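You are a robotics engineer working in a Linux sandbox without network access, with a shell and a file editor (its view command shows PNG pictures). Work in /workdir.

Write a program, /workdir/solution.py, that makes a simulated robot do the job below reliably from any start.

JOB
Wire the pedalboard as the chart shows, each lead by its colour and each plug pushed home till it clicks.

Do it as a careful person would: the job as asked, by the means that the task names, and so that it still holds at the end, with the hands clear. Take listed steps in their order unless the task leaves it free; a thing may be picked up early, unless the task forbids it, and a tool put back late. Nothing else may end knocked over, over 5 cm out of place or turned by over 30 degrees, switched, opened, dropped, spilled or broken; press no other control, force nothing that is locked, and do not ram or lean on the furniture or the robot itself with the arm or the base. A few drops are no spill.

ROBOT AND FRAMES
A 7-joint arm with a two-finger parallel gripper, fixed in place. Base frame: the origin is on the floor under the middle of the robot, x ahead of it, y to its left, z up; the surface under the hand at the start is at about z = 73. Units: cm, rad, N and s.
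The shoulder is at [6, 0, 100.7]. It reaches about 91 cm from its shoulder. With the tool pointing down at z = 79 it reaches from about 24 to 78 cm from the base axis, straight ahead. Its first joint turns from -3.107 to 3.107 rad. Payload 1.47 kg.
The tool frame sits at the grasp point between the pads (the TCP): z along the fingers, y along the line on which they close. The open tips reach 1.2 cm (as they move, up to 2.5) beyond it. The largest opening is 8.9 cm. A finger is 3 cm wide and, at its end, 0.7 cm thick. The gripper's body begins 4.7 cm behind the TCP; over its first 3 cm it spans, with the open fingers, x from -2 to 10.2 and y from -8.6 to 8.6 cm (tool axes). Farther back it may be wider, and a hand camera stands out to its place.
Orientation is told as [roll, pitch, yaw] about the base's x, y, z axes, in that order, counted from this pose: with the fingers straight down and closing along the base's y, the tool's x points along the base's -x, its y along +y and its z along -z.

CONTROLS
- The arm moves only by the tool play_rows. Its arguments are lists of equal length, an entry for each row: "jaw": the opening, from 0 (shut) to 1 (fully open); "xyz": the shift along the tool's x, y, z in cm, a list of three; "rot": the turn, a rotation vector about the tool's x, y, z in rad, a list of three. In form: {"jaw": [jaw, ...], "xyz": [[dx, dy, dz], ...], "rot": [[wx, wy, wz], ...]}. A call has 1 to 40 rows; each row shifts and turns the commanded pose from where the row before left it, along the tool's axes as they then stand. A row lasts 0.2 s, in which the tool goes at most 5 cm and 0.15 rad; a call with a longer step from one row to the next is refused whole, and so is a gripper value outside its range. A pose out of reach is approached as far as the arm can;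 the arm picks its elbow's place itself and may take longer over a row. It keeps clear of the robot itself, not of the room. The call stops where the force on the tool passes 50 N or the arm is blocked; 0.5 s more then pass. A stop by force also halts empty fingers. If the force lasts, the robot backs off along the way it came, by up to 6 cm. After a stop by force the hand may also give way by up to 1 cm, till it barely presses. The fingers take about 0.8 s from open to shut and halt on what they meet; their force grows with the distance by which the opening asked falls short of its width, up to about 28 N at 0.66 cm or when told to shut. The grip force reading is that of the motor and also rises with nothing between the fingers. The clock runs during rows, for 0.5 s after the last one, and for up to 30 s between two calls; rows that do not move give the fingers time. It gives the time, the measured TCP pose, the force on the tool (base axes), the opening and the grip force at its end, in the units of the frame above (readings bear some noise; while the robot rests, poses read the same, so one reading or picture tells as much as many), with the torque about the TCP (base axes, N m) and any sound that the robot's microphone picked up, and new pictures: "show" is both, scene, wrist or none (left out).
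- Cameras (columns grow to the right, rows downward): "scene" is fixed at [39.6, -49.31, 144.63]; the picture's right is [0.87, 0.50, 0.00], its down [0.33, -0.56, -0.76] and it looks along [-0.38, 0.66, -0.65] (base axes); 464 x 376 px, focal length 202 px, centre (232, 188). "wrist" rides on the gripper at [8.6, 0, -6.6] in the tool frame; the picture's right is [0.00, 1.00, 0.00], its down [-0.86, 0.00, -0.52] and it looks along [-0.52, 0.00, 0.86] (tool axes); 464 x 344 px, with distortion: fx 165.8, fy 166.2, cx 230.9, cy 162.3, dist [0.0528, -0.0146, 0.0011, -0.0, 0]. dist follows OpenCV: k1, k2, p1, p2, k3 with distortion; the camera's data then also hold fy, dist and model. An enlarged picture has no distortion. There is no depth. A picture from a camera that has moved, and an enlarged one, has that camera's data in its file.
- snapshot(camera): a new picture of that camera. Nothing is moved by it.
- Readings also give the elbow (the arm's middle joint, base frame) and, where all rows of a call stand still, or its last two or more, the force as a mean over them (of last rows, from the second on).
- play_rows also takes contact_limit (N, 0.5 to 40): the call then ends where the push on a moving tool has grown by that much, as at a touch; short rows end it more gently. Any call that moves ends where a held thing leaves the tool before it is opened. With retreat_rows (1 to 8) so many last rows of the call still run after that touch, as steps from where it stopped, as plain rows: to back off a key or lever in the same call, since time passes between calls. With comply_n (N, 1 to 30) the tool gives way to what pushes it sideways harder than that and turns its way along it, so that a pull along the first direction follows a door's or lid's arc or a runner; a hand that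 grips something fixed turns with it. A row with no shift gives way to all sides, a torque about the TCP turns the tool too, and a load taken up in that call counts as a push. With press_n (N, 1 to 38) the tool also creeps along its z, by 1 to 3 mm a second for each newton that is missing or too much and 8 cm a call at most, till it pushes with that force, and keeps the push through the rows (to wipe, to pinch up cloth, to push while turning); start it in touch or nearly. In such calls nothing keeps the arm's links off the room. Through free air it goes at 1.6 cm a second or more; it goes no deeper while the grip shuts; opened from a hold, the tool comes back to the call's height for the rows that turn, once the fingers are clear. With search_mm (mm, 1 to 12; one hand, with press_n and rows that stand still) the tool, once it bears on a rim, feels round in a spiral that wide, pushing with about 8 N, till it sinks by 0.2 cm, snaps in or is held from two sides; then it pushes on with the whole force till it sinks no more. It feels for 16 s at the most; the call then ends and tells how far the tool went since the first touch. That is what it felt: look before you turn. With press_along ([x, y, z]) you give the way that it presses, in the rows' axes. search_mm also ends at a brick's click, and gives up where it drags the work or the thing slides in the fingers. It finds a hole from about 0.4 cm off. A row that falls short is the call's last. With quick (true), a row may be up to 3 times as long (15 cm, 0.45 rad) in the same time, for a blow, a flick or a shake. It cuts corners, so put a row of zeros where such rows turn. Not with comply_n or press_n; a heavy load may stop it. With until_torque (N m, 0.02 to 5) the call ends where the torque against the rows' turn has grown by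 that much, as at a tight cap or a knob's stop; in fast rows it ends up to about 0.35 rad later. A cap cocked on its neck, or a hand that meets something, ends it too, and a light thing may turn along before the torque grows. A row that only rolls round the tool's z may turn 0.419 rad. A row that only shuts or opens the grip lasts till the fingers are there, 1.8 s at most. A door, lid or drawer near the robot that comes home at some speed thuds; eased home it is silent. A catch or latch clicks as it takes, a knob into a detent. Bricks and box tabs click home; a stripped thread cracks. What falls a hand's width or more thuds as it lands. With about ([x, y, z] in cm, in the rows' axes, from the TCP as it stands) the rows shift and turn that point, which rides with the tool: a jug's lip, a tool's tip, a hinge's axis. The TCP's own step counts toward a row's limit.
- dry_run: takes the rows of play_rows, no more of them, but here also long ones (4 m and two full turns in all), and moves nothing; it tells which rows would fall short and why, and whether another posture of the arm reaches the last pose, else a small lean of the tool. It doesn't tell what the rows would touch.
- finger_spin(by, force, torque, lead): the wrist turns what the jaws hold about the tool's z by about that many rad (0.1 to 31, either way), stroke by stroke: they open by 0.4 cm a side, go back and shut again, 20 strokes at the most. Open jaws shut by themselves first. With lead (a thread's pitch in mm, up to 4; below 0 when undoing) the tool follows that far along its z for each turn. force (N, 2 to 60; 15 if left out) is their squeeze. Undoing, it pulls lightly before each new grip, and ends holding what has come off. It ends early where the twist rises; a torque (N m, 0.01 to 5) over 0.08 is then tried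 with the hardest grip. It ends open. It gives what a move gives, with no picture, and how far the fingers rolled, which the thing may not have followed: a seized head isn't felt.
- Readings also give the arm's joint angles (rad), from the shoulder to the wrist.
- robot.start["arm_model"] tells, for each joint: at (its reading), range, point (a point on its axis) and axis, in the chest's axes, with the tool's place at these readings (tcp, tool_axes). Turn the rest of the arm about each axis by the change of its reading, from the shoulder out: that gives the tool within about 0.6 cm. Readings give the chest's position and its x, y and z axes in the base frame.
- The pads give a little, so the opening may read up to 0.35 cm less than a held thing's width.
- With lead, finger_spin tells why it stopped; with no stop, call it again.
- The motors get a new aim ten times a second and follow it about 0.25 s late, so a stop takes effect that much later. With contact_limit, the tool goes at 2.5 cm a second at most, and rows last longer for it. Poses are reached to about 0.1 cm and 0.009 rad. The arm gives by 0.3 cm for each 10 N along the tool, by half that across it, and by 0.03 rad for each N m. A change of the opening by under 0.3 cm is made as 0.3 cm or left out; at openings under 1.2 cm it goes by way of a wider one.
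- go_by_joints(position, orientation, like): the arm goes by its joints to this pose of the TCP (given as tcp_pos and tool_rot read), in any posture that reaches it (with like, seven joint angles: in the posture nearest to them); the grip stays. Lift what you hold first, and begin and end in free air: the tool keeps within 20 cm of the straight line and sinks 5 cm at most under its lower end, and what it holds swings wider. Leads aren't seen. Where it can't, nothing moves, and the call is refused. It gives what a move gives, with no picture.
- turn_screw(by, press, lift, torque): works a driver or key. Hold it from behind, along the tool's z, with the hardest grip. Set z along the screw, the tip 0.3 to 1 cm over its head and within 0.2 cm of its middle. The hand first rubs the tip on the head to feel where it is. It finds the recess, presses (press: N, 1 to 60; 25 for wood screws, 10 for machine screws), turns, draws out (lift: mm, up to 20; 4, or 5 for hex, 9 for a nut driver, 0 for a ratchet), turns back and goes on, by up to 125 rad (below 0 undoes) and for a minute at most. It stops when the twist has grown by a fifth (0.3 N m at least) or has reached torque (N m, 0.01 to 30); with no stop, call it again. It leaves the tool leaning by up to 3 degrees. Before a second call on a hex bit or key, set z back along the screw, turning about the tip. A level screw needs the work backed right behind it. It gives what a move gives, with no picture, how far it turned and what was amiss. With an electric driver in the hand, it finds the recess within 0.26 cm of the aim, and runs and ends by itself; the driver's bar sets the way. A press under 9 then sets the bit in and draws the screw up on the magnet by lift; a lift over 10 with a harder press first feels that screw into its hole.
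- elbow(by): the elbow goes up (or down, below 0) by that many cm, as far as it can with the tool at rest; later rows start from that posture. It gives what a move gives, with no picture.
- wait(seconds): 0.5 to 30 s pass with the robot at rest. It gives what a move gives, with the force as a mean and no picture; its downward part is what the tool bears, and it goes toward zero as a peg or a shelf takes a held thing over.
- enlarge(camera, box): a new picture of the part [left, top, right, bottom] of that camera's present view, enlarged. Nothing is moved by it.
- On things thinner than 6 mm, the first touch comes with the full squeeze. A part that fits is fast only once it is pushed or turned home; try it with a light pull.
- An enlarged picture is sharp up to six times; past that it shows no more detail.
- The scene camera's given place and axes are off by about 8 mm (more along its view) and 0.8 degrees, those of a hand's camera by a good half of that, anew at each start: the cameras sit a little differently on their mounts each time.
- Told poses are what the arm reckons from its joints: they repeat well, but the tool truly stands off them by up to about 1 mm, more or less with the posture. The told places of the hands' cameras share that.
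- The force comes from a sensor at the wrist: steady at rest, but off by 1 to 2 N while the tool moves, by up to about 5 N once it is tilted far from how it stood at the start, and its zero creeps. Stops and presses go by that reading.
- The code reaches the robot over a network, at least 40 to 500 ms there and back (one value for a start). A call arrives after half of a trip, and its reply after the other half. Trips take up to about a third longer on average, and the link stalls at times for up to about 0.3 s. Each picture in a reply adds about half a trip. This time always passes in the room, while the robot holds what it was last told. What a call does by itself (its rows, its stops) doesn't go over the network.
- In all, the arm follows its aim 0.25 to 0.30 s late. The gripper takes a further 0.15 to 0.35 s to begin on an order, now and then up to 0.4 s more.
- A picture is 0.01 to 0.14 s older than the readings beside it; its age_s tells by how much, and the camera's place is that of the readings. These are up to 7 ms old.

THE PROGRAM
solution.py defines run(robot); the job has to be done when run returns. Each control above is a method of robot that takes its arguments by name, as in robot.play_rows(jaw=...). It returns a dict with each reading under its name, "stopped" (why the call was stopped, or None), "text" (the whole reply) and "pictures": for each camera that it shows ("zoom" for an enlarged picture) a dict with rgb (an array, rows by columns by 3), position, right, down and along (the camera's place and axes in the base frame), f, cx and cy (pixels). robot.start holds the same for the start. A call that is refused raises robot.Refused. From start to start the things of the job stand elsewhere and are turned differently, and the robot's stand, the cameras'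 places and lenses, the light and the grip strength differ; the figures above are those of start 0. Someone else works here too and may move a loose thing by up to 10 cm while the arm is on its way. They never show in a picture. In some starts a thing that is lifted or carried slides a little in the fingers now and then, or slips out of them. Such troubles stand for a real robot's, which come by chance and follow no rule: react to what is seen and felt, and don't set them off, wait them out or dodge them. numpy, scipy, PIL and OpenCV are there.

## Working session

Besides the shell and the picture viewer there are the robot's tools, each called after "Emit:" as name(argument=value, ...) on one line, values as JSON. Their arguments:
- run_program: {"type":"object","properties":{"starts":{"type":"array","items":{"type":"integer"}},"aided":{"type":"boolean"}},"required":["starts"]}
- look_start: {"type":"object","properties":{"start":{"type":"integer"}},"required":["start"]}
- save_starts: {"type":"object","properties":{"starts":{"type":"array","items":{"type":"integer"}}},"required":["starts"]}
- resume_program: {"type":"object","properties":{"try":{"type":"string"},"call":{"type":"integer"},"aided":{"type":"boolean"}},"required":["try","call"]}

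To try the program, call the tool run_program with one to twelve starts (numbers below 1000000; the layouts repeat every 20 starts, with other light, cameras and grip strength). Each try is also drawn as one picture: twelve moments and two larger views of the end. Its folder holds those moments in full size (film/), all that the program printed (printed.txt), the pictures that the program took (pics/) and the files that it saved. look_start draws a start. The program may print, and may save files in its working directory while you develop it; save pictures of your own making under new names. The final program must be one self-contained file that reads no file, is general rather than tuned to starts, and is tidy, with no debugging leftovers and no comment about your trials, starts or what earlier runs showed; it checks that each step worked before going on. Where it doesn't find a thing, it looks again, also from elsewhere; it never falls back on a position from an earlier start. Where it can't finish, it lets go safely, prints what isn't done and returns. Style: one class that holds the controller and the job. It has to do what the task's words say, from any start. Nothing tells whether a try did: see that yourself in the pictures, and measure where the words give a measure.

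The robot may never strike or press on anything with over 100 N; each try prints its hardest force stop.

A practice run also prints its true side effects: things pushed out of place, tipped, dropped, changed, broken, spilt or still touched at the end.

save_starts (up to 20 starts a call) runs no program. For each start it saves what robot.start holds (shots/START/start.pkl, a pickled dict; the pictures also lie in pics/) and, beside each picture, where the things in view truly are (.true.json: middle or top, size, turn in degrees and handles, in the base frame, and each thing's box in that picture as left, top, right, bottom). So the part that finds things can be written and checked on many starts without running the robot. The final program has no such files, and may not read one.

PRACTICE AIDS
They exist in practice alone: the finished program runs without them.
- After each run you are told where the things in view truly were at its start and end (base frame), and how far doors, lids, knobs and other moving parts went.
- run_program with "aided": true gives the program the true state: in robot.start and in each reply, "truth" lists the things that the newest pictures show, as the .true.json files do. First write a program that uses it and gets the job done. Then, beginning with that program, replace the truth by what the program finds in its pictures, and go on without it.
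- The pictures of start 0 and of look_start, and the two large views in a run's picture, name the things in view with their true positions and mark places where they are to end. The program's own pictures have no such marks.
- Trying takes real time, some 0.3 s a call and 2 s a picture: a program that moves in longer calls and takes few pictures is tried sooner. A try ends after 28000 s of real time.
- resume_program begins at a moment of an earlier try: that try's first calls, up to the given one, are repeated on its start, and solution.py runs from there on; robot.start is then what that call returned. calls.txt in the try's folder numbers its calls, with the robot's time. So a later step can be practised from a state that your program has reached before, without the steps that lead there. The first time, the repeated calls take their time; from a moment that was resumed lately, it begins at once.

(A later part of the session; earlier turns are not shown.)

```bash
cd /workdir/dev; sed -n 720,1100p job.py; cat build.sh final.sh; cat hooks.py exp2.py exp3.py
```

```text
                               for heading in headings]) - clutter
            best, which = scores.max(0), scores.argmax(0)
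            cost = np.linalg.norm(grid - near, axis=-1) + 0.5 * grid[..., 2] - 8.0 * best
            for socket in lead.plugged:
                cost += 2.0 * np.maximum(7.0 - np.linalg.norm(grid - SOCKETS[socket] + [4.0, 0, 0], axis=-1), 0)
            for at in zip(*np.nonzero((best > 0.5) & (grid[..., 0] > -19.0))):
                options.append((cost[at], grid[at], headings[which[at]]))
        points, room = self.obstacles()
        for _, point, heading in sorted(options, key=lambda option: option[0])[::5]:
            position = np.array([*point[:2], max(point[2] - 0.8, MAT_Z + 0.05) + FINGERTIPS])
            if np.min(gap_to_hand((points - position) @ turn(heading) @ POINTING_DOWN, 1.6) - room) > 0.1:
                return Record(position=position, heading=heading)
        return None

    def draw_out(self, lead):
        """Pull a plug that is hidden or hard to grip into the open, by its cord."""
        plug = max(lead.loose, key=lambda other: other.likeness, default=lead.last)
        grip = plug and self.find_cord(lead, plug.centre - 4.0 * axis_of(plug))
        if not grip:
            raise Trouble("no free stretch of the cord was found")
        way = (grip.position - plug.centre) * [1, 1, 0]
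        goal = grip.position + 5.0 * way / np.linalg.norm(way) + 1.5 * UP
        goal[0] = np.clip(goal[0], min(grip.position[0] - 2.0, -15.0), -11.0)
        self.hover(grip.position + 7.0 * UP, grip.heading, 1.6, lead.free[0])
        axes = self.facing(grip.heading)
        self.feel_way(self.place(grip.position), axes, 5.0, 0.4)
        self.open_to(0.0)
        if self.opening > 0.1:
            self.feel_way(self.aim + UP, axes, 4.0, 0.4)
            if not self.feel_way(self.place(goal), axes, 4.0, 0.4):
                self.feel_way(self.place(grip.position + UP), axes, 8.0, 0.4)
        self.release(2.0)
        self.survey()

    # ------------------------------------------------------------------ carrying a plug

    def holding(self, centre, heading=0.0, roll=0.0):
        """The hand's pose that puts the held plug, level, at a point of the board's frame."""
        axes = turn(self.yaw + heading, 0.0, roll) @ turn(0.0, -self.held.pitch) @ POINTING_DOWN
        return self.place(centre) - axes @ self.held.centre, axes

    def way_over(self, centre, heading, height, roll=0.0):
        """Poses that draw the held plug back from the boxes, lift it and bring it over a place, at a height."""
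        held, (over, axes) = self.held, self.holding([*centre[:2], height], heading, roll)
        tip = self.local(self.aim + self.aim_axes @ (held.centre - [held.kind.length / 2 + held.kind.pin, 0, 0]))
        raised = self.aim - self.aim_axes[:, 2] * (0.8 if tip[2] < -2 else 0.0)
        back = raised + turn(self.yaw)[:, 0] * (min(-4.5 - tip[0], 0.0) if abs(tip[1]) < 23 else 0.0)
        lifted = np.array([*(back - self.aim_axes[:, 2])[:2], max(over[2], back[2])])
        parts = np.linspace(0, 1, int(abs(heading - held.heading) / 2.0) + 2)[1:-1]
        between = [(lifted + part * (over - lifted), self.facing(held.heading + part * (heading - held.heading)))
                   for part in parts]
        return [(place, self.aim_axes) for place in (raised, back, lifted)] + between + [(over, axes)]

    def move_held(self, poses):
        for position, axes in poses:
            if np.allclose(position, self.aim) and np.allclose(axes, self.aim_axes):
                continue
            arrived = self.feel_way(position, axes, 8.0, 0.5)
            self.held.heading += wrap(heading_of(-self.aim_axes[:, 0]) - self.yaw - self.held.heading)
            if self.opening < 1.4 * self.held.kind.radius:
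                self.note_held(self.local(self.tcp))
                self.held = None
                raise Trouble("the plug slipped out of the fingers")
            if not arrived:
                raise Trouble("the plug was held up on its way")

    def note_held(self, point):
        """Expect the held plug on the mat under a point."""
        lead = self.held.lead
        lead.last = Record(lead=lead, centre=np.array([*point[:2], MAT_Z + lead.kind.radius]), view=None,
                           heading=wrap(self.held.heading), pitch=0.0, likeness=0.0)
        lead.loose.append(lead.last)

    def release(self, width):
        """Take any push off, open the fingers and rise, giving way to a cord that has caught on one of them."""
        self.go(self.tcp)
        self.open_to(width)
        self.held, axes, rest = None, self.aim_axes, self.force
        back = self.aim + 0.2 * axes[:, 0]
        self.follow([(back, axes), (back - 3.0 * axes[:, 2], axes)], step=0.5, contact_limit=6.0)
        for _ in range(6):
            risen = self.feel_way([*self.aim[:2], self.origin[2] + TRAVEL_HEIGHT], axes, 4.0, 0.5)
            pull = (self.force - rest) * [1, 1, 0]
            if risen or np.linalg.norm(pull) < 1.5:
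                return
            self.feel_way(self.aim + 1.5 * pull / np.linalg.norm(pull), axes, 8.0, 0.5)

    def put_back(self):
        """Lay the held plug on the mat, clear of the boxes: where it was taken, or nearby if something lies there."""
        held, was = self.held, self.held.lead.last
        resting, inward = MAT_Z + held.kind.radius, -np.sign(was.centre[1])
        for x, y in ((0.0, 0.0), (0.0, 4.5 * inward), (-3.5, 2.5 * inward), (0.0, -4.5 * inward)):
            centre = np.array([np.clip(was.centre[0] + x, -17.0, -5.5 - held.kind.pin), was.centre[1] + y, resting])
            low = self.local(self.tcp)[2] < 0 and np.linalg.norm(self.local(self.tcp) - centre) < 8
            try:
                self.move_held(self.way_over(centre, was.heading, -1.5 if low else 3.0))
            except Trouble:
                if not self.held:
                    return
            here = self.local(self.aim + self.aim_axes @ held.centre)
            self.feel_way(self.aim + (resting + 0.1 - here[2]) * UP, self.aim_axes, 4.0, 0.4)
            if self.local(self.tcp + self.axes @ held.centre)[2] < resting + 0.5:
                break
        self.note_held(here)
        self.release(2 * held.kind.radius + 0.8)

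    def ready_for(self, socket):
        """Where the held plug's middle waits: in front of a socket, with the camera seeing it between the fingers."""
        kind = self.held.kind
        return SOCKETS[socket] + [-kind.length / 2 - kind.pin - 1.4, np.clip(0.6 * self.mount[1], -0.55, 0.55), 0.0]

    def carry_to(self, socket):
        """Bring the held plug in line with its socket, a little short of it; gives the hand's roll about the plug.

        Near the end of the wrist's range a roll helps it; failing that, the hand turns the long way round.
        """
        ready, side = self.ready_for(socket), np.sign(self.reply["joint angles"][6])
        for heading, roll in ((0.0, 0.0), (0.0, 0.15 * side), (0.0, 0.3 * side), (2 * np.pi * side, 0.0)):
            way = self.way_over(ready - [2.6, 0.0, 0.0], heading, 3.0, roll)
            way += [self.holding(point, 0.0, roll) for point in (ready + 3.0 * UP, ready)]
            if self.can_follow(way + [self.holding(point, -0.04 * side, roll) for point in (ready, SOCKETS[socket])]):
                self.move_held(way)
                return roll
        raise Trouble("the arm cannot bring the plug to its socket")

    def look_ahead(self):
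        """A picture along the held plug, from its cord to what lies before its tip."""
        front = self.held.kind.length / 2 + self.held.kind.pin + 1.4
        corners = [[x, y, z] for x, z in ((3.5, 0.0), (-front, -1.8)) for y in (-2.0, 2.0)]
        return self.enlarge(self.tcp + (self.held.taken + corners) @ self.axes.T, margin=0)

    def in_hand(self, view, points):
        """What a view from the hand's camera shows at a grid of points in the tool's frame."""
        lens = self.lens
        return self.sample(Record(**{**vars(view), "position": lens.position, "axes": lens.axes, "tool": lens.tool}),
                           points)

    def held_marks(self):
        """The circles where the held plug's cord ends and where its body ends: middle in the hand, and radius."""
        kind, centre = self.held.kind, self.held.taken + [0.0, self.aside, 0.0]
        half = kind.length / 2
        return (centre + [half + kind.boot, 0.0, 0.0], kind.cord), (centre - [half, 0.0, 0.0], kind.radius)

    def held_edges(self, view):
        """How far ahead of their due places the two marks of the held plug appear."""
        ahead, angles, strips = np.arange(-0.8, 0.8, 0.02), np.linspace(-1.0, 1.0, 11), []
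        for (middle, radius), arc in zip(self.held_marks(), (0.5, 0.9)):
            rim = middle + radius * np.c_[0 * angles, np.sin(arc * angles), -np.cos(arc * angles)]
            strips.append(self.in_hand(view, rim - ahead[:, None, None] * [1, 0, 0]))
        cord_end = highest(ahead, -gaussian_filter1d(np.log(strips[0].max(2) + 30).mean(1), 2.5, order=1))
        change = np.linalg.norm(gaussian_filter1d(np.log(strips[1] + 12), 2.5, axis=0, order=1), axis=-1).mean(1)
        return cord_end, highest(ahead, change * (1 - 0.5 * ramp(ahead, cord_end + 0.28, 0.2)))

    def boot_aside(self, view):
        """How far beside the hand's middle the held plug's black boot appears, which tells the camera's error."""
        rear = self.held_marks()[0][0] - [self.held_edges(view)[0], self.aside, 0.0]
        across = np.arange(-40, 41) * 0.02
        boot = self.in_hand(view, plane(rear, [0, 1, 0], [-1, 0, 0], across, np.arange(0.1, 0.4, 0.05)))
        slope = gaussian_filter1d(np.sqrt(boot.max(2)).mean(0), 1.5, order=1)
        flanks = np.max([np.roll(slope, -half) - np.roll(slope, half) for half in range(12, 22)], 0)
        return highest(across[28:-28], flanks[28:-28])

    def follow_slide(self, view):
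        """Work out how the held plug has shifted along itself and tilted between the pads."""
        held, eye = self.held, self.camera(self.lens)[0]
        self.aside = self.boot_aside(view)
        effects = [[1.0, radius + middle[0] * (eye[0] - middle[0]) / (middle[2] - radius - eye[2])]
                   for middle, radius in self.held_marks()]
        shift, pitch = np.linalg.solve(effects, self.held_edges(view))
        self._slide = shift, pitch
        held.pitch = pitch if abs(pitch) > 0.025 else 0.0
        ahead = shift - held.taken[0]
        held.centre = np.array([-ahead, self.aside, held.taken[2] + ahead * held.pitch])
        if abs(pitch) > 0.25 or ahead + held.kind.length / 2 + 2.6 * min(pitch, 0.0) < 1.35:
            raise Trouble("the plug has slid too far in the fingers")

    # ------------------------------------------------------------------ plugging in

    def follow_socket(self, view, socket):
        """Find a socket's ring ahead of the held plug and follow the little that the board creeps; tells if found."""
        rings = self.ring_maps(view, (0.41 if TAKES_JACK[socket] else 0.36,), 1.3, 1.3, SOCKETS[socket, 1], 0.03)
        score, at = peak(rings.maps[0])
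        eye, ring = self.local(self.camera(view)[0]), np.array([0.0, *(rings.corner + rings.cell * at)])
        crept = eye + (ring - eye) * eye[2] / (eye[2] - ring[2]) - SOCKETS[socket]
        self._ring = score, crept
        if score > 0.5:
            self.origin = self.place(crept)
        return score > 0.5

    def rock(self, socket):
        """Rock the pushed plug up and down about its socket's mouth to free it; tells whether there was room to."""
        mouth, across = self.place(SOCKETS[socket]), turn(self.yaw)[:, 1]
        tilts = [Rotation.from_rotvec(angle * across).as_matrix() for angle in (0.05, -0.05, 0.0)]
        poses = [(mouth + tilt @ (self.aim - mouth), tilt @ self.aim_axes) for tilt in tilts]
        return self.local(self.tcp)[0] < -1.65 and not self.follow(poses, swing=0.015, contact_limit=24.0)

    def push_home(self, socket, roll, rise):
        """Push the held plug straight into its socket, aimed higher by the rise; tells whether it clicked."""
        kind, forward = self.held.kind, turn(self.yaw)[:, 0]
        home, axes = self.holding(SOCKETS[socket] + [-kind.length / 2, 0.0, rise], 0.0, roll)
        shift = np.zeros(3)
        for gap in (0.8, 0.3):
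            lag = self.aim - self.tcp
            shift = 0.5 * (shift + lag - (lag @ forward) * forward)
            self.go(home + shift - (kind.pin + gap) * forward, axes, step=0.3)
        rest, depth, push, rocked, self.clicked = self.force, -kind.pin - 0.2, 0.0, 0, False
        while depth < 1.3 and push < 19.0 and rocked < 3 and not self.clicked:
            depth += np.clip((17.0 - push) / 28.0, 0.2, 0.6)
            if self.go(home + shift + depth * forward, axes, step=0.2):
                break
            push, reached = (rest - self.force) @ forward, (self.tcp - home) @ forward
            self._push = depth, (self.tcp - home) @ turn(self.yaw), (self.force - rest) @ turn(self.yaw)
            if push > 9.0 and reached < min(0.4 - kind.pin, -1.5):
                break
            if push > 17.5 and not self.clicked:
                if not self.rock(socket):
                    break
                push, rocked = (rest - self.force) @ forward, rocked + 1
        if not self.clicked:
            self.go(home + shift - (kind.pin + 1.4) * forward, axes, step=0.4)
        return self.clicked

    def plug_in(self, socket):
        """Bring the held plug home, aiming higher or lower where it does not go in."""
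        lead, roll = self.held.lead, self.carry_to(socket)
        for rise in (0.0, 0.22, -0.22, 0.45):
            view = self.look_ahead()
            self.follow_slide(view)
            if not self.follow_socket(view, socket) and not self.board_checked:
                break
            if self.push_home(socket, roll, rise):
                self.release(2 * lead.kind.radius + 0.8)
                self.board_checked = False
                lead.free.remove(socket)
                lead.plugged.append(socket)
                return
            self.move_held([self.holding(self.ready_for(socket), 0.0, roll)])
        raise Trouble("the plug did not find its socket")

    # ------------------------------------------------------------------ the job

    def choose(self, lead, rank):
        """The plug to take next, ranked by the room that it leaves the hand, and the free socket nearest to it."""
        for eye_x in (-10.0, -21.0):
            if not lead.loose:
                self.survey(eye_x)
        if not lead.loose:
            raise Trouble("no loose plug was found")
        plugs = sorted(lead.loose, key=lambda plug: 100 * self.plan_grip(plug).cost + plug.centre[0])
        plug = plugs[rank % len(plugs)]
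        return plug, min(lead.free, key=lambda socket: abs(SOCKETS[socket, 1] - plug.centre[1]))

    def let_go(self):
        """After a step has failed: lay down what is held, or else open the fingers, and rise."""
        if self.held:
            self.put_back()
        if self.local(self.tcp)[2] < 4.0:
            self.release(max(self.opening, 2.0))

    def stand_clear(self):
        self.go([*self.aim[:2], max(self.aim[2], self.height + 22.0)])

    def wire(self, lead):
        """Plug in the free ends of a lead, going on after mishaps."""
        misses = 0
        for _ in range(10):
            if not lead.free:
                return
            try:
                if misses > len(lead.free):
                    misses = 0
                    self.draw_out(lead)
                misses += 1
                plug, socket = self.choose(lead, misses - 1)
                self.take(self.close_look(plug, socket))
                misses = 0
                self.plug_in(socket)
            except Trouble as trouble:
                print(f"{lead.colour} lead: {trouble}")
                self.let_go()
                self.find_board(self.overview())
                self.board_checked = True
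                self.survey()

    def is_home(self, view, lead, socket):
        """Whether a view shows a plug of the lead with its body right at the socket."""
        gaps = np.arange(-0.4, 2.5, 0.1)
        places = [SOCKETS[socket] - [lead.kind.length / 2 + gap, 0.0, 0.0] for gap in gaps]
        scores = [self.plug_match(Record(lead=lead, centre=place, heading=0.0, pitch=0.0), [view]) for place in places]
        self._seat.append((socket, round(float(max(scores)), 2), round(gaps[np.argmax(scores)], 1)))
        return max(scores) > 0.4 and gaps[np.argmax(scores)] < 0.65

    def not_seen_home(self, doubtful):
        """Look at some plugs, given as (lead, socket), from up to three places; gives those not seen at home."""
        for eye_x, eye_y in ((-9.0, 9.0), (-5.0, 13.0), (-14.0, 5.5)):
            for side in (1, -1):
                if any(side * SOCKETS[socket, 1] > 0 for _, socket in doubtful):
                    self.put_camera([eye_x, side * eye_y, 17.0], slack=0.6)
                    view = self.paint(self.enlarge(self.place([[x, side * y, 0] for x in (-8, 1) for y in (0, 20)])))
                    doubtful = [(lead, socket) for lead, socket in doubtful
                                if side * SOCKETS[socket, 1] < 0 or not self.is_home(view, lead, socket)]
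        return doubtful

    def check_sockets(self):
        """A plug that is not seen at home, even with the board measured anew, counts as free again."""
        self._seat = []
        doubtful = self.not_seen_home([(lead, socket) for lead in self.leads for socket in lead.plugged])
        if doubtful:
            self.find_board(self.overview())
        for lead, socket in self.not_seen_home(doubtful):
            lead.plugged.remove(socket)
            lead.free.append(socket)

    def turn_of(self, lead):
        """Soft leads that lie where the stiff ones will arch go first, the other soft ones last."""
        aside = np.mean([abs(plug.centre[1]) for plug in lead.loose] or [40.0])
        return 1 if lead.kind is JACK else 0 if aside < 13 else 2, aside

    def wire_all(self):
        pictures = self.robot.start["pictures"]
        self.find_board([self.view(picture, name == "wrist") for name, picture in pictures.items()])
        self.read_chart()
        for _ in range(3):
            self.survey()
            for lead in sorted(self.leads, key=self.turn_of):
                self.wire(lead)
            self.check_sockets()
            if not any(lead.free for lead in self.leads):
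                return

    def run(self):
        for step in (self.wire_all, self.let_go, self.stand_clear):
            try:
                step()
            except (Trouble, self.robot.Refused) as trouble:
                print(f"Stopped: {trouble}.")
        if not self.leads:
            print("Not done: no lead is plugged in.")
        elif not any(lead.free for lead in self.leads):
            print("Done: all plugs have clicked home.")
        for lead in self.leads:
            for socket in lead.free:
                print(f"Not done: the {lead.colour} lead is not in socket {socket + 1} from the left.")
#!/bin/sh
cd /workdir; cat dev/job.py dev/hooks.py dev/exp2.py $1 > solution.py; python3 -m py_compile solution.py && echo built
#!/bin/sh
cd /workdir; grep -vE '^\s*self\._(fits|slide|ring|push|seat)' dev/job.py > solution.py
printf '\n\ndef run(robot):\n    PedalboardJob(robot).run()\n' >> solution.py
python3 -m py_compile solution.py && echo final built; awk 'length>120' solution.py | wc -l

# ---- development wrapper (not part of the final program)
import pickle, time, sys, traceback, functools
class Spy:
    """Records every call and reply."""
    def __init__(s, robot):
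        s._r=robot; s.start=robot.start; s.Refused=robot.Refused; s.log=[]; s.job=None; s.n=0; s.truth={}
    def __getattr__(s, name):
        f=getattr(s._r,name)
        def call(**k):
            s.n+=1
            fr=sys._getframe(1); stack=[]
            while fr and len(stack)<8:
                stack.append(fr.f_code.co_name); fr=fr.f_back
            r=f(**k); j=s.job
            s.log.append(dict(n=s.n,name=name,args=k,reply=r,stack=stack,origin=j.origin.copy(),yaw=j.yaw,mount=j.mount.copy(),tcp=j.tcp,axes=j.axes,note=dict(getattr(j,'_note',{}))))
            if r.get('stopped') and 'as much as was asked' not in r['stopped'] or r.get('heard') not in (None,'snap') or 'out of reach' in r['text']: print(f'   [{s.n}] t={r.get("time")} {stack[1:4]} heard={r.get("heard")} stopped={(r.get("stopped") or "")[:110]}')
            return r
        return call
    def save(s):
        pickle.dump(dict(start=s.start,log=s.log),open('log.pkl','wb'))
np.set_printoptions(precision=2,suppress=True,linewidth=220)
class Dev(PedalboardJob):
    def truth(s,colour,near):
        for e in s.robot.log[::-1]:
            T=e['reply'].get('truth')
            if T:
                c=[(near-s.local(t['centre']),t.get('tilt',90)-90) for t in T if t['name'].startswith(colour) and 'plug' in t['name']]
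                return min(c,key=lambda x:np.linalg.norm(x[0])) if c else ('-',)
        return ('-',)
    def t(s): return f"[{s.robot.n} t={s.reply['time']:.0f}]"
    def calibrate(s,sg):
        r=super().calibrate(sg); print(s.t(),'board',r,s.origin,round(s.yaw,4),s.mount.round(3).tolist()); return r
    def find_board(s,v):
        o,y,n=s.origin,s.yaw,s.robot.n; super().find_board(v)
        if s.leads: print(s.t(),'refound',(s.origin-o)@turn(y),round(s.yaw-y,4),'calls',s.robot.n-n)
    def survey(s,*a,**k):
        super().survey(*a,**k); print(s.t(),'survey',' '.join(f"{l.colour[0]}{p.centre[:2].round(1)}h{p.heading:.1f}" for l in s.leads for p in l.loose))
    def close_look(s,*a):
        s._fits=()
        try: return super().close_look(*a)
        finally:
            if s._fits:
                f,g=s._fits; k=f.lead.kind; b=g if g.score>f.score+.08 and (g.centre[2]>f.centre[2]+.5 or abs(g.pitch)>.14) else f
                print(s.t(),'fit',f.lead.colour,f.centre[:2],f"h{f.heading:.2f} s{f.score:.2f} | dz{g.centre[2]-f.centre[2]:.2f} p{g.pitch:.2f} s{g.score:.2f}",'err',*s.truth(f.lead.colour,b.centre+axis_of(b)*(k.pin-.8)/2))
    def take(s,p):
        g=s.plan_grip(p)
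        try: return super().take(p)
        finally: print(s.t(),f'  take roll {g.roll} gap {g.gap:.2f} open {s.opening}',s.local(s.tcp)-g.position,'j7',s.reply['joint angles'][6],'q',np.round(s.reply['joint angles'],1)[:3])
    def carry_to(s,so):
        n=s.robot.n; r=super().carry_to(so)
        dry=sum(e['name']=='dry_run' for e in s.robot.log[n:])
        print(s.t(),'  carry',so,'roll',r,'dry',dry,'open',s.opening,'q',np.round(s.reply['joint angles'],1)[[0,2,6]]); return r
    def put_back(s): print(s.t(),'  put back'); return super().put_back()
    def rock(s,so):
        f=s.force; r=super().rock(so); print(s.t(),'  rock',r,s._push[0].round(2),s._push[1],f@turn(s.yaw),'->',s.force@turn(s.yaw),s.clicked); return r
    def find_cord(s,l,n):
        g=super().find_cord(l,n); print(s.t(),'  cord near',n,g); return g
    def check_sockets(s):
        super().check_sockets(); print(s.t(),'seats',' '.join(f'{a}:{b}/{c}' for a,b,c in s._seat))
    def look_ahead(s):
        s._note={'held':s.held.taken.copy(),'colour':s.held.lead.colour}; v=super().look_ahead(); s._note={}; return v
    def follow_slide(s,v):
        try: super().follow_slide(v)
        finally:
            k=s.held.kind; c=s.local(s.tcp+s.axes@(s.held.taken-[(k.pin-.8)/2,0,0]))
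            print(s.t(),f'  slide {s._slide[0]:.2f} up {-np.degrees(s._slide[1]):.1f} aside {s.aside:.2f} truth err',*s.truth(s.held.lead.colour,c))
    def follow_socket(s,v,so):
        r=super().follow_socket(v,so); print(s.t(),f'  ring {s._ring[0]:.2f}',s._ring[1]); return r
    def push_home(s,so,roll,rise):
        n=s.robot.n; r=super().push_home(so,roll,rise); print(s.t(),'  push',so,r,rise,f'{s._push[0]:.2f}',*s._push[1:],'max',max(np.linalg.norm(e['reply']['wrist_force']) for e in s.robot.log[n:] if e['name']=='play_rows').round(1)); return r
def run(robot):
    import contextlib,io
    spy=Spy(robot); j=Dev(spy); spy.job=j
    with open('dev.txt','w') as f, contextlib.redirect_stdout(f):
        try: j.run()
        finally: spy.save()
    T=open('dev.txt').read().split('\n')
    print(T[-2],[t[:45] for t in T if ' lead: ' in t][:8],'retries',sum('push' in t and 'False' in t for t in T),'rocks',sum(' rock ' in t for t in T))

# ---- simulated mishaps, for practice only
import random
class Clumsy(Dev):
    def __init__(s,r):
        super().__init__(r); s.rng=random.Random(int(abs(r.start['tcp_pos'][0]*1000+r.start['tcp_pos'][1]*77+float(r.start['pictures']['wrist']['rgb'].sum()))))
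        s.done=0; s.drops=set(s.rng.sample(range(10),3)); s.put={s.rng.choice(range(10))}; s.drop=False
    def count(s): return sum(len(l.plugged) for l in s.leads)
    def carry_to(s,so):
        s.drop=s.count() in s.drops; s.drops.discard(s.count())
        try: return super().carry_to(so)
        finally: s.drop=False
    def move_held(s,poses):
        if not s.drop: return super().move_held(poses)
        s.drop=False; k=s.rng.choice([2,3,3,3,len(poses)-2,len(poses)-1]); f=s.rng.uniform(.2,.95)
        super().move_held(poses[:k])
        p,a=poses[k]; a2=s.aim_axes@Rotation.from_rotvec(f*Rotation.from_matrix(s.aim_axes.T@a).as_rotvec()).as_matrix()
        super().move_held([(s.aim+f*(p-s.aim),a2)])
        print(s.t(),'  DROP',s.held.lead.colour,len(s.held.lead.plugged),s.local(s.tcp),round(s.held.heading,2))
        s.open_to(2.4); s.go(s.aim+3.0*UP); s.open_to(0.0)
        return super().move_held(poses[k:])
    def follow_slide(s,v):
        super().follow_slide(v)
        if s.count() in s.put:
            s.put=set(); raise Trouble('PRETENDED slide')
Dev=Clumsy
```

```bash
cd /workdir; ls runs | tail -8; grep -n -B4 -A6 ' rock ' runs/016_start1/dev.txt | cut -c1-220 | head -60; echo; grep -h ' rock ' runs/01[0-6]*/dev.txt | cut -c1-200 | head -40; cat dev/t26.py
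```

```text
015_start7
015_start8
016_start0
016_start1
016_start11
016_start2
016_start5
016_start7
40-[227 t=475]   take roll 0.22 gap -0.02 open 1.45 [0.01 0.01 0.07] j7 -2.368 q [0.7 0.6 0.5]
41-[234 t=491]   carry 6 roll 0.0 dry 1 open 1.45 q [ 0.6  0.5 -2.7]
42-[235 t=491]   slide 0.02 up -2.7 aside -0.02 truth err [-0.12  0.08  0.23] -2
43-[235 t=491]   ring 0.83 [-0.    0.02  0.  ]
44:[245 t=507]   rock True -0.23 [-1.01 -0.    0.  ] [-17.96  -1.43   7.5 ] -> [-8.41 -0.36  4.1 ] False
45-[247 t=509]   push 6 True 0.0 0.41 [0.11 0.02 0.04] [-9.55 -0.93  5.3 ] max 19.5
46-[257 t=533] fit blue [ -9.22 -20.12] h1.58 s0.93 | dz0.08 p-0.01 s0.94 err [-0.04  0.03  0.02] 0
47-[260 t=540]   take roll 0.0 gap 1.17 open 1.35 [-0.04  0.03 -0.02] j7 1.492 q [0.5 0.3 0.2]
48-[266 t=553]   carry 9 roll 0.0 dry 1 open 1.35 q [ 1.3 -0.5  3. ]
49-[267 t=553]   slide 0.02 up -0.2 aside -0.03 truth err [0.   0.07 0.02] 0
50-[267 t=553]   ring 0.89 [ 0.01 -0.02  0.  ]
--
184-[1014 t=2101]   take roll 0.0 gap 0.13 open 1.35 [ 0.   -0.02  0.03] j7 2.742 q [ 1.1  0.4 -0.2]
185-[1021 t=2114]   carry 8 roll 0.0 dry 1 open 1.35 q [ 1.6 -0.8  3. ]
186-[1022 t=2114]   slide 0.44 up -7.0 aside -0.02 truth err [ 0.19  0.08 -0.2 ] -9
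187-[1022 t=2114]   ring 0.85 [-0.05  0.01  0.  ]
188:[1031 t=2128]   rock True -0.33 [-1.12  0.02 -0.14] [-20.29  -0.8    3.4 ] -> [-4.38 -0.57 -7.2 ] False
189:[1034 t=2135]   rock True 0.32 [-0.56  0.03 -0.27] [-21.5   -0.59   0.4 ] -> [-9.4  -0.08 -6.1 ] False
190:[1037 t=2140]   rock True 0.8 [-0.07  0.02 -0.34] [-19.23  -1.01  -1.6 ] -> [-7.14 -1.07 -5.6 ] False
191-[1038 t=2144]   push 8 False 0.0 0.80 [-0.07  0.02 -0.34] [-19.09  -1.43  -2.2 ] max 24.9
192-[1040 t=2145]   slide 0.13 up -8.0 aside 0.20 truth err [0.24 0.16 0.14] -1
193-[1040 t=2145]   ring 0.51 [0.34 0.24 0.  ]
194-[1044 t=2151]   push 8 False 0.22 -2.60 [-3.27 -0.12 -0.33] [-9.68 -3.62  4.6 ] max 24.6
195-[1046 t=2152]   slide 0.00 up -8.7 aside 0.03 truth err [0.21 0.06 0.29] -1
196-[1046 t=2152]   ring 0.58 [0.4  0.64 0.  ]

[292 t=482]   rock -0.09 [-0.97 -0.05  0.11] [-18.73  -3.21  10.3 ] -> [-15.41  -2.29   7.9 ] False
[294 t=486]   rock 0.11 [-0.93 -0.01  0.01] [-20.29  -3.64   9.3 ] -> [-16.82  -2.85   6.7 ] False
[296 t=491]   rock 0.31 [-0.84 -0.01 -0.12] [-21.28  -3.92   8.  ] -> [-10.32  -1.71   3.4 ] False
[270 t=526]   rock 0.43 [-0.29  0.01  0.1 ] [-18.99  -4.35   9.7 ] -> [-10.13  -2.24   4.2 ] True
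[557 t=1183]   rock 0.09 [-0.78 -0.09 -0.19] [-17.7   -3.09   3.  ] -> [-12.3   -3.59   1.8 ] False
[2590 t=5455]   rock -0.76 [-1.75 -0.09 -0.04] [-19.7   -7.49   6.4 ] -> [-1.1 -3.2 -6.4] False
[2593 t=5461]   rock -0.05 [-0.97 -0.07 -0.21] [-17.5   -6.29   2.3 ] -> [-10.5   -3.99  -2.9 ] False
[2678 t=5624]   rock -0.35 [-1.2  -0.12 -0.17] [-18.5   -1.69   2.1 ] -> [-6.6 -2.3 -4. ] False
[3069 t=6417]   rock -0.02 [-0.94 -0.07  0.09] [-17.5  -2.4   7.8] -> [-10.2  -2.1   6.4] False
[150 t=278]   rock -0.28 [-1.03  0.03 -0.03] [-18.17   0.45   5.1 ] -> [-11.74   0.96   1.4 ] False
[326 t=534]   rock -0.35 [-1.2   0.05 -0.09] [-17.32  -2.08   4.8 ] -> [-14.85  -0.31   3.4 ] False
[328 t=539]   rock -0.15 [-1.17  0.08 -0.19] [-18.74  -2.08   4.8 ] -> [-15.06  -1.37   1.2 ] False
[330 t=543]   rock 0.05 [-1.11  0.12 -0.37] [-18.8   -2.72   2.1 ] -> [-17.11  -1.02   1.6 ] False
[332 t=548]   rock 0.25 [-1.03  0.12 -0.47] [-21.21  -1.17   2.4 ] -> [-18.1   -0.74  -0.2 ] False
[334 t=552]   rock 0.45 [-0.98  0.15 -0.53] [-22.91  -2.44   2.2 ] -> [-20.93  -1.45   1.1 ] False
[279 t=530]   rock -1.6 [-2.51  0.03  0.01] [-18.1    0.82   7.3 ] -> [-14.07   0.76   4.5 ] False
[281 t=535]   rock -1.4 [-2.4   0.04 -0.07] [-18.88   1.6    6.9 ] -> [-16.19   0.76   5.  ] False
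[283 t=540]   rock -1.2 [-2.3   0.04 -0.09] [-20.37   0.82   7.4 ] -> [-18.1    0.82   6.6 ] False
[294 t=556]   rock -1.26 [-2.19  0.04 -0.1 ] [-18.25   1.53   4.8 ] -> [-5.66  1.55  1.  ] False
[153 t=347]   rock 1.08 [ 0.19  0.17 -0.22] [-18.5    2.03   6.2 ] -> [-16.3    2.13   3.8 ] False
[155 t=352]   rock 1.28 [ 0.31  0.15 -0.23] [-19.9    1.93   5.6 ] -> [-18.     2.03   4.9 ] False
[157 t=357]   rock 1.48 [ 0.37  0.14 -0.25] [-23.3    1.64   8.7 ] -> [-22.1    1.54   7.2 ] False
[344 t=781]   rock -0.65 [-1.43  0.03 -0.05] [-17.8    0.06   5.5 ] -> [-8.6  -0.97  2.2 ] False
[149 t=327]   rock -0.05 [-0.76  0.06 -0.05] [-19.09  -4.82   5.5 ] -> [-7.  -0.5 -0.1] False
[200 t=434]   rock -1.55 [-2.26  0.1  -0.01] [-19.02  -2.2    5.5 ] -> [-16.19  -1.49   4.  ] False
[202 t=439]   rock -1.35 [-2.17  0.09  0.04] [-19.87  -1.35   5.7 ] -> [-0.35  0.07  0.  ] False
[208 t=448]   rock 0.95 [0.41 0.06 0.46] [-21.78  -3.54   9.1 ] -> [-8.41 -2.2   2.5 ] False
[303 t=654]   rock 0.44 [-0.3   0.01 -0.41] [-18.24  -2.11  -0.2 ] -> [-7.28 -1.06 -4.8 ] False
[783 t=1667]   rock -0.79 [-1.49  0.02  0.  ] [-18.46   0.65   7.9 ] -> [-10.82   0.22   5.5 ] False
[240 t=506]   rock -0.26 [-1.09  0.03  0.  ] [-19.2   -1.61   6.8 ] -> [-6.2  1.3  0.5] False
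[245 t=507]   rock True -0.23 [-1.01 -0.    0.  ] [-17.96  -1.43   7.5 ] -> [-8.41 -0.36  4.1 ] False
[1031 t=2128]   rock True -0.33 [-1.12  0.02 -0.14] [-20.29  -0.8    3.4 ] -> [-4.38 -0.57 -7.2 ] False
[1034 t=2135]   rock True 0.32 [-0.56  0.03 -0.27] [-21.5   -0.59   0.4 ] -> [-9.4  -0.08 -6.1 ] False
[1037 t=2140]   rock True 0.8 [-0.07  0.02 -0.34] [-19.23  -1.01  -1.6 ] -> [-7.14 -1.07 -5.6 ] False
[412 t=966]   rock True -1.51 [-2.31  0.01 -0.03] [-17.95  -5.     5.8 ] -> [-12.51  -3.5    5.2 ] False
[415 t=971]   rock True -1.11 [-1.88  0.05  0.12] [-17.52  -5.14   7.4 ] -> [-7.77 -3.13  4.5 ] False
[582 t=1286]   rock True -0.28 [-1.04 -0.03  0.  ] [-18.38  -2.16   8.  ] -> [-5.58 -1.07  2.7 ] False
[1491 t=2830]   rock True -0.05 [-1.11  0.09 -0.12] [-23.48   0.09   7.5 ] -> [-20.15   0.45   4.5 ] False
[1493 t=2834]   rock True 0.15 [-0.99  0.09 -0.26] [-24.82   0.02   7.3 ] -> [-23.26   0.02   6.6 ] False
[1495 t=2839]   rock True 0.35 [-0.96  0.07 -0.34] [-25.95  -0.13   7.2 ] -> [-24.25   0.44   5.7 ] False
from lg import *
import glob,os
np.set_printoptions(precision=1,suppress=True,linewidth=200)
good=[];bad=[]
for r in sorted(glob.glob('/workdir/runs/01[2346]_start*')):
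    j,L=load(os.path.basename(r)); cur=[]
    for e in L+[dict(stack=[],name='')]:
        if 'push_home' in e['stack'] and e['name']=='play_rows': cur.append(e)
        elif cur:
            f=np.array([(np.array(c['reply']['wrist_force'])-cur[1]['reply']['wrist_force'])@J.turn(c['yaw']) for c in cur[2:]])
            rk=[i for i,c in enumerate(cur[2:]) if 'rock' in c['stack']]
            f=f[:rk[0]] if rk else f
            z=f[:,2]+0.33*f[:,0]; y=f[:,1]
            (bad if rk else good).append((z.min(),z.max(),y.min(),y.max())); cur=[]
print(len(good),np.percentile(good,[0,1,5,50,95,99,100],axis=0)); print(np.array(bad))
```

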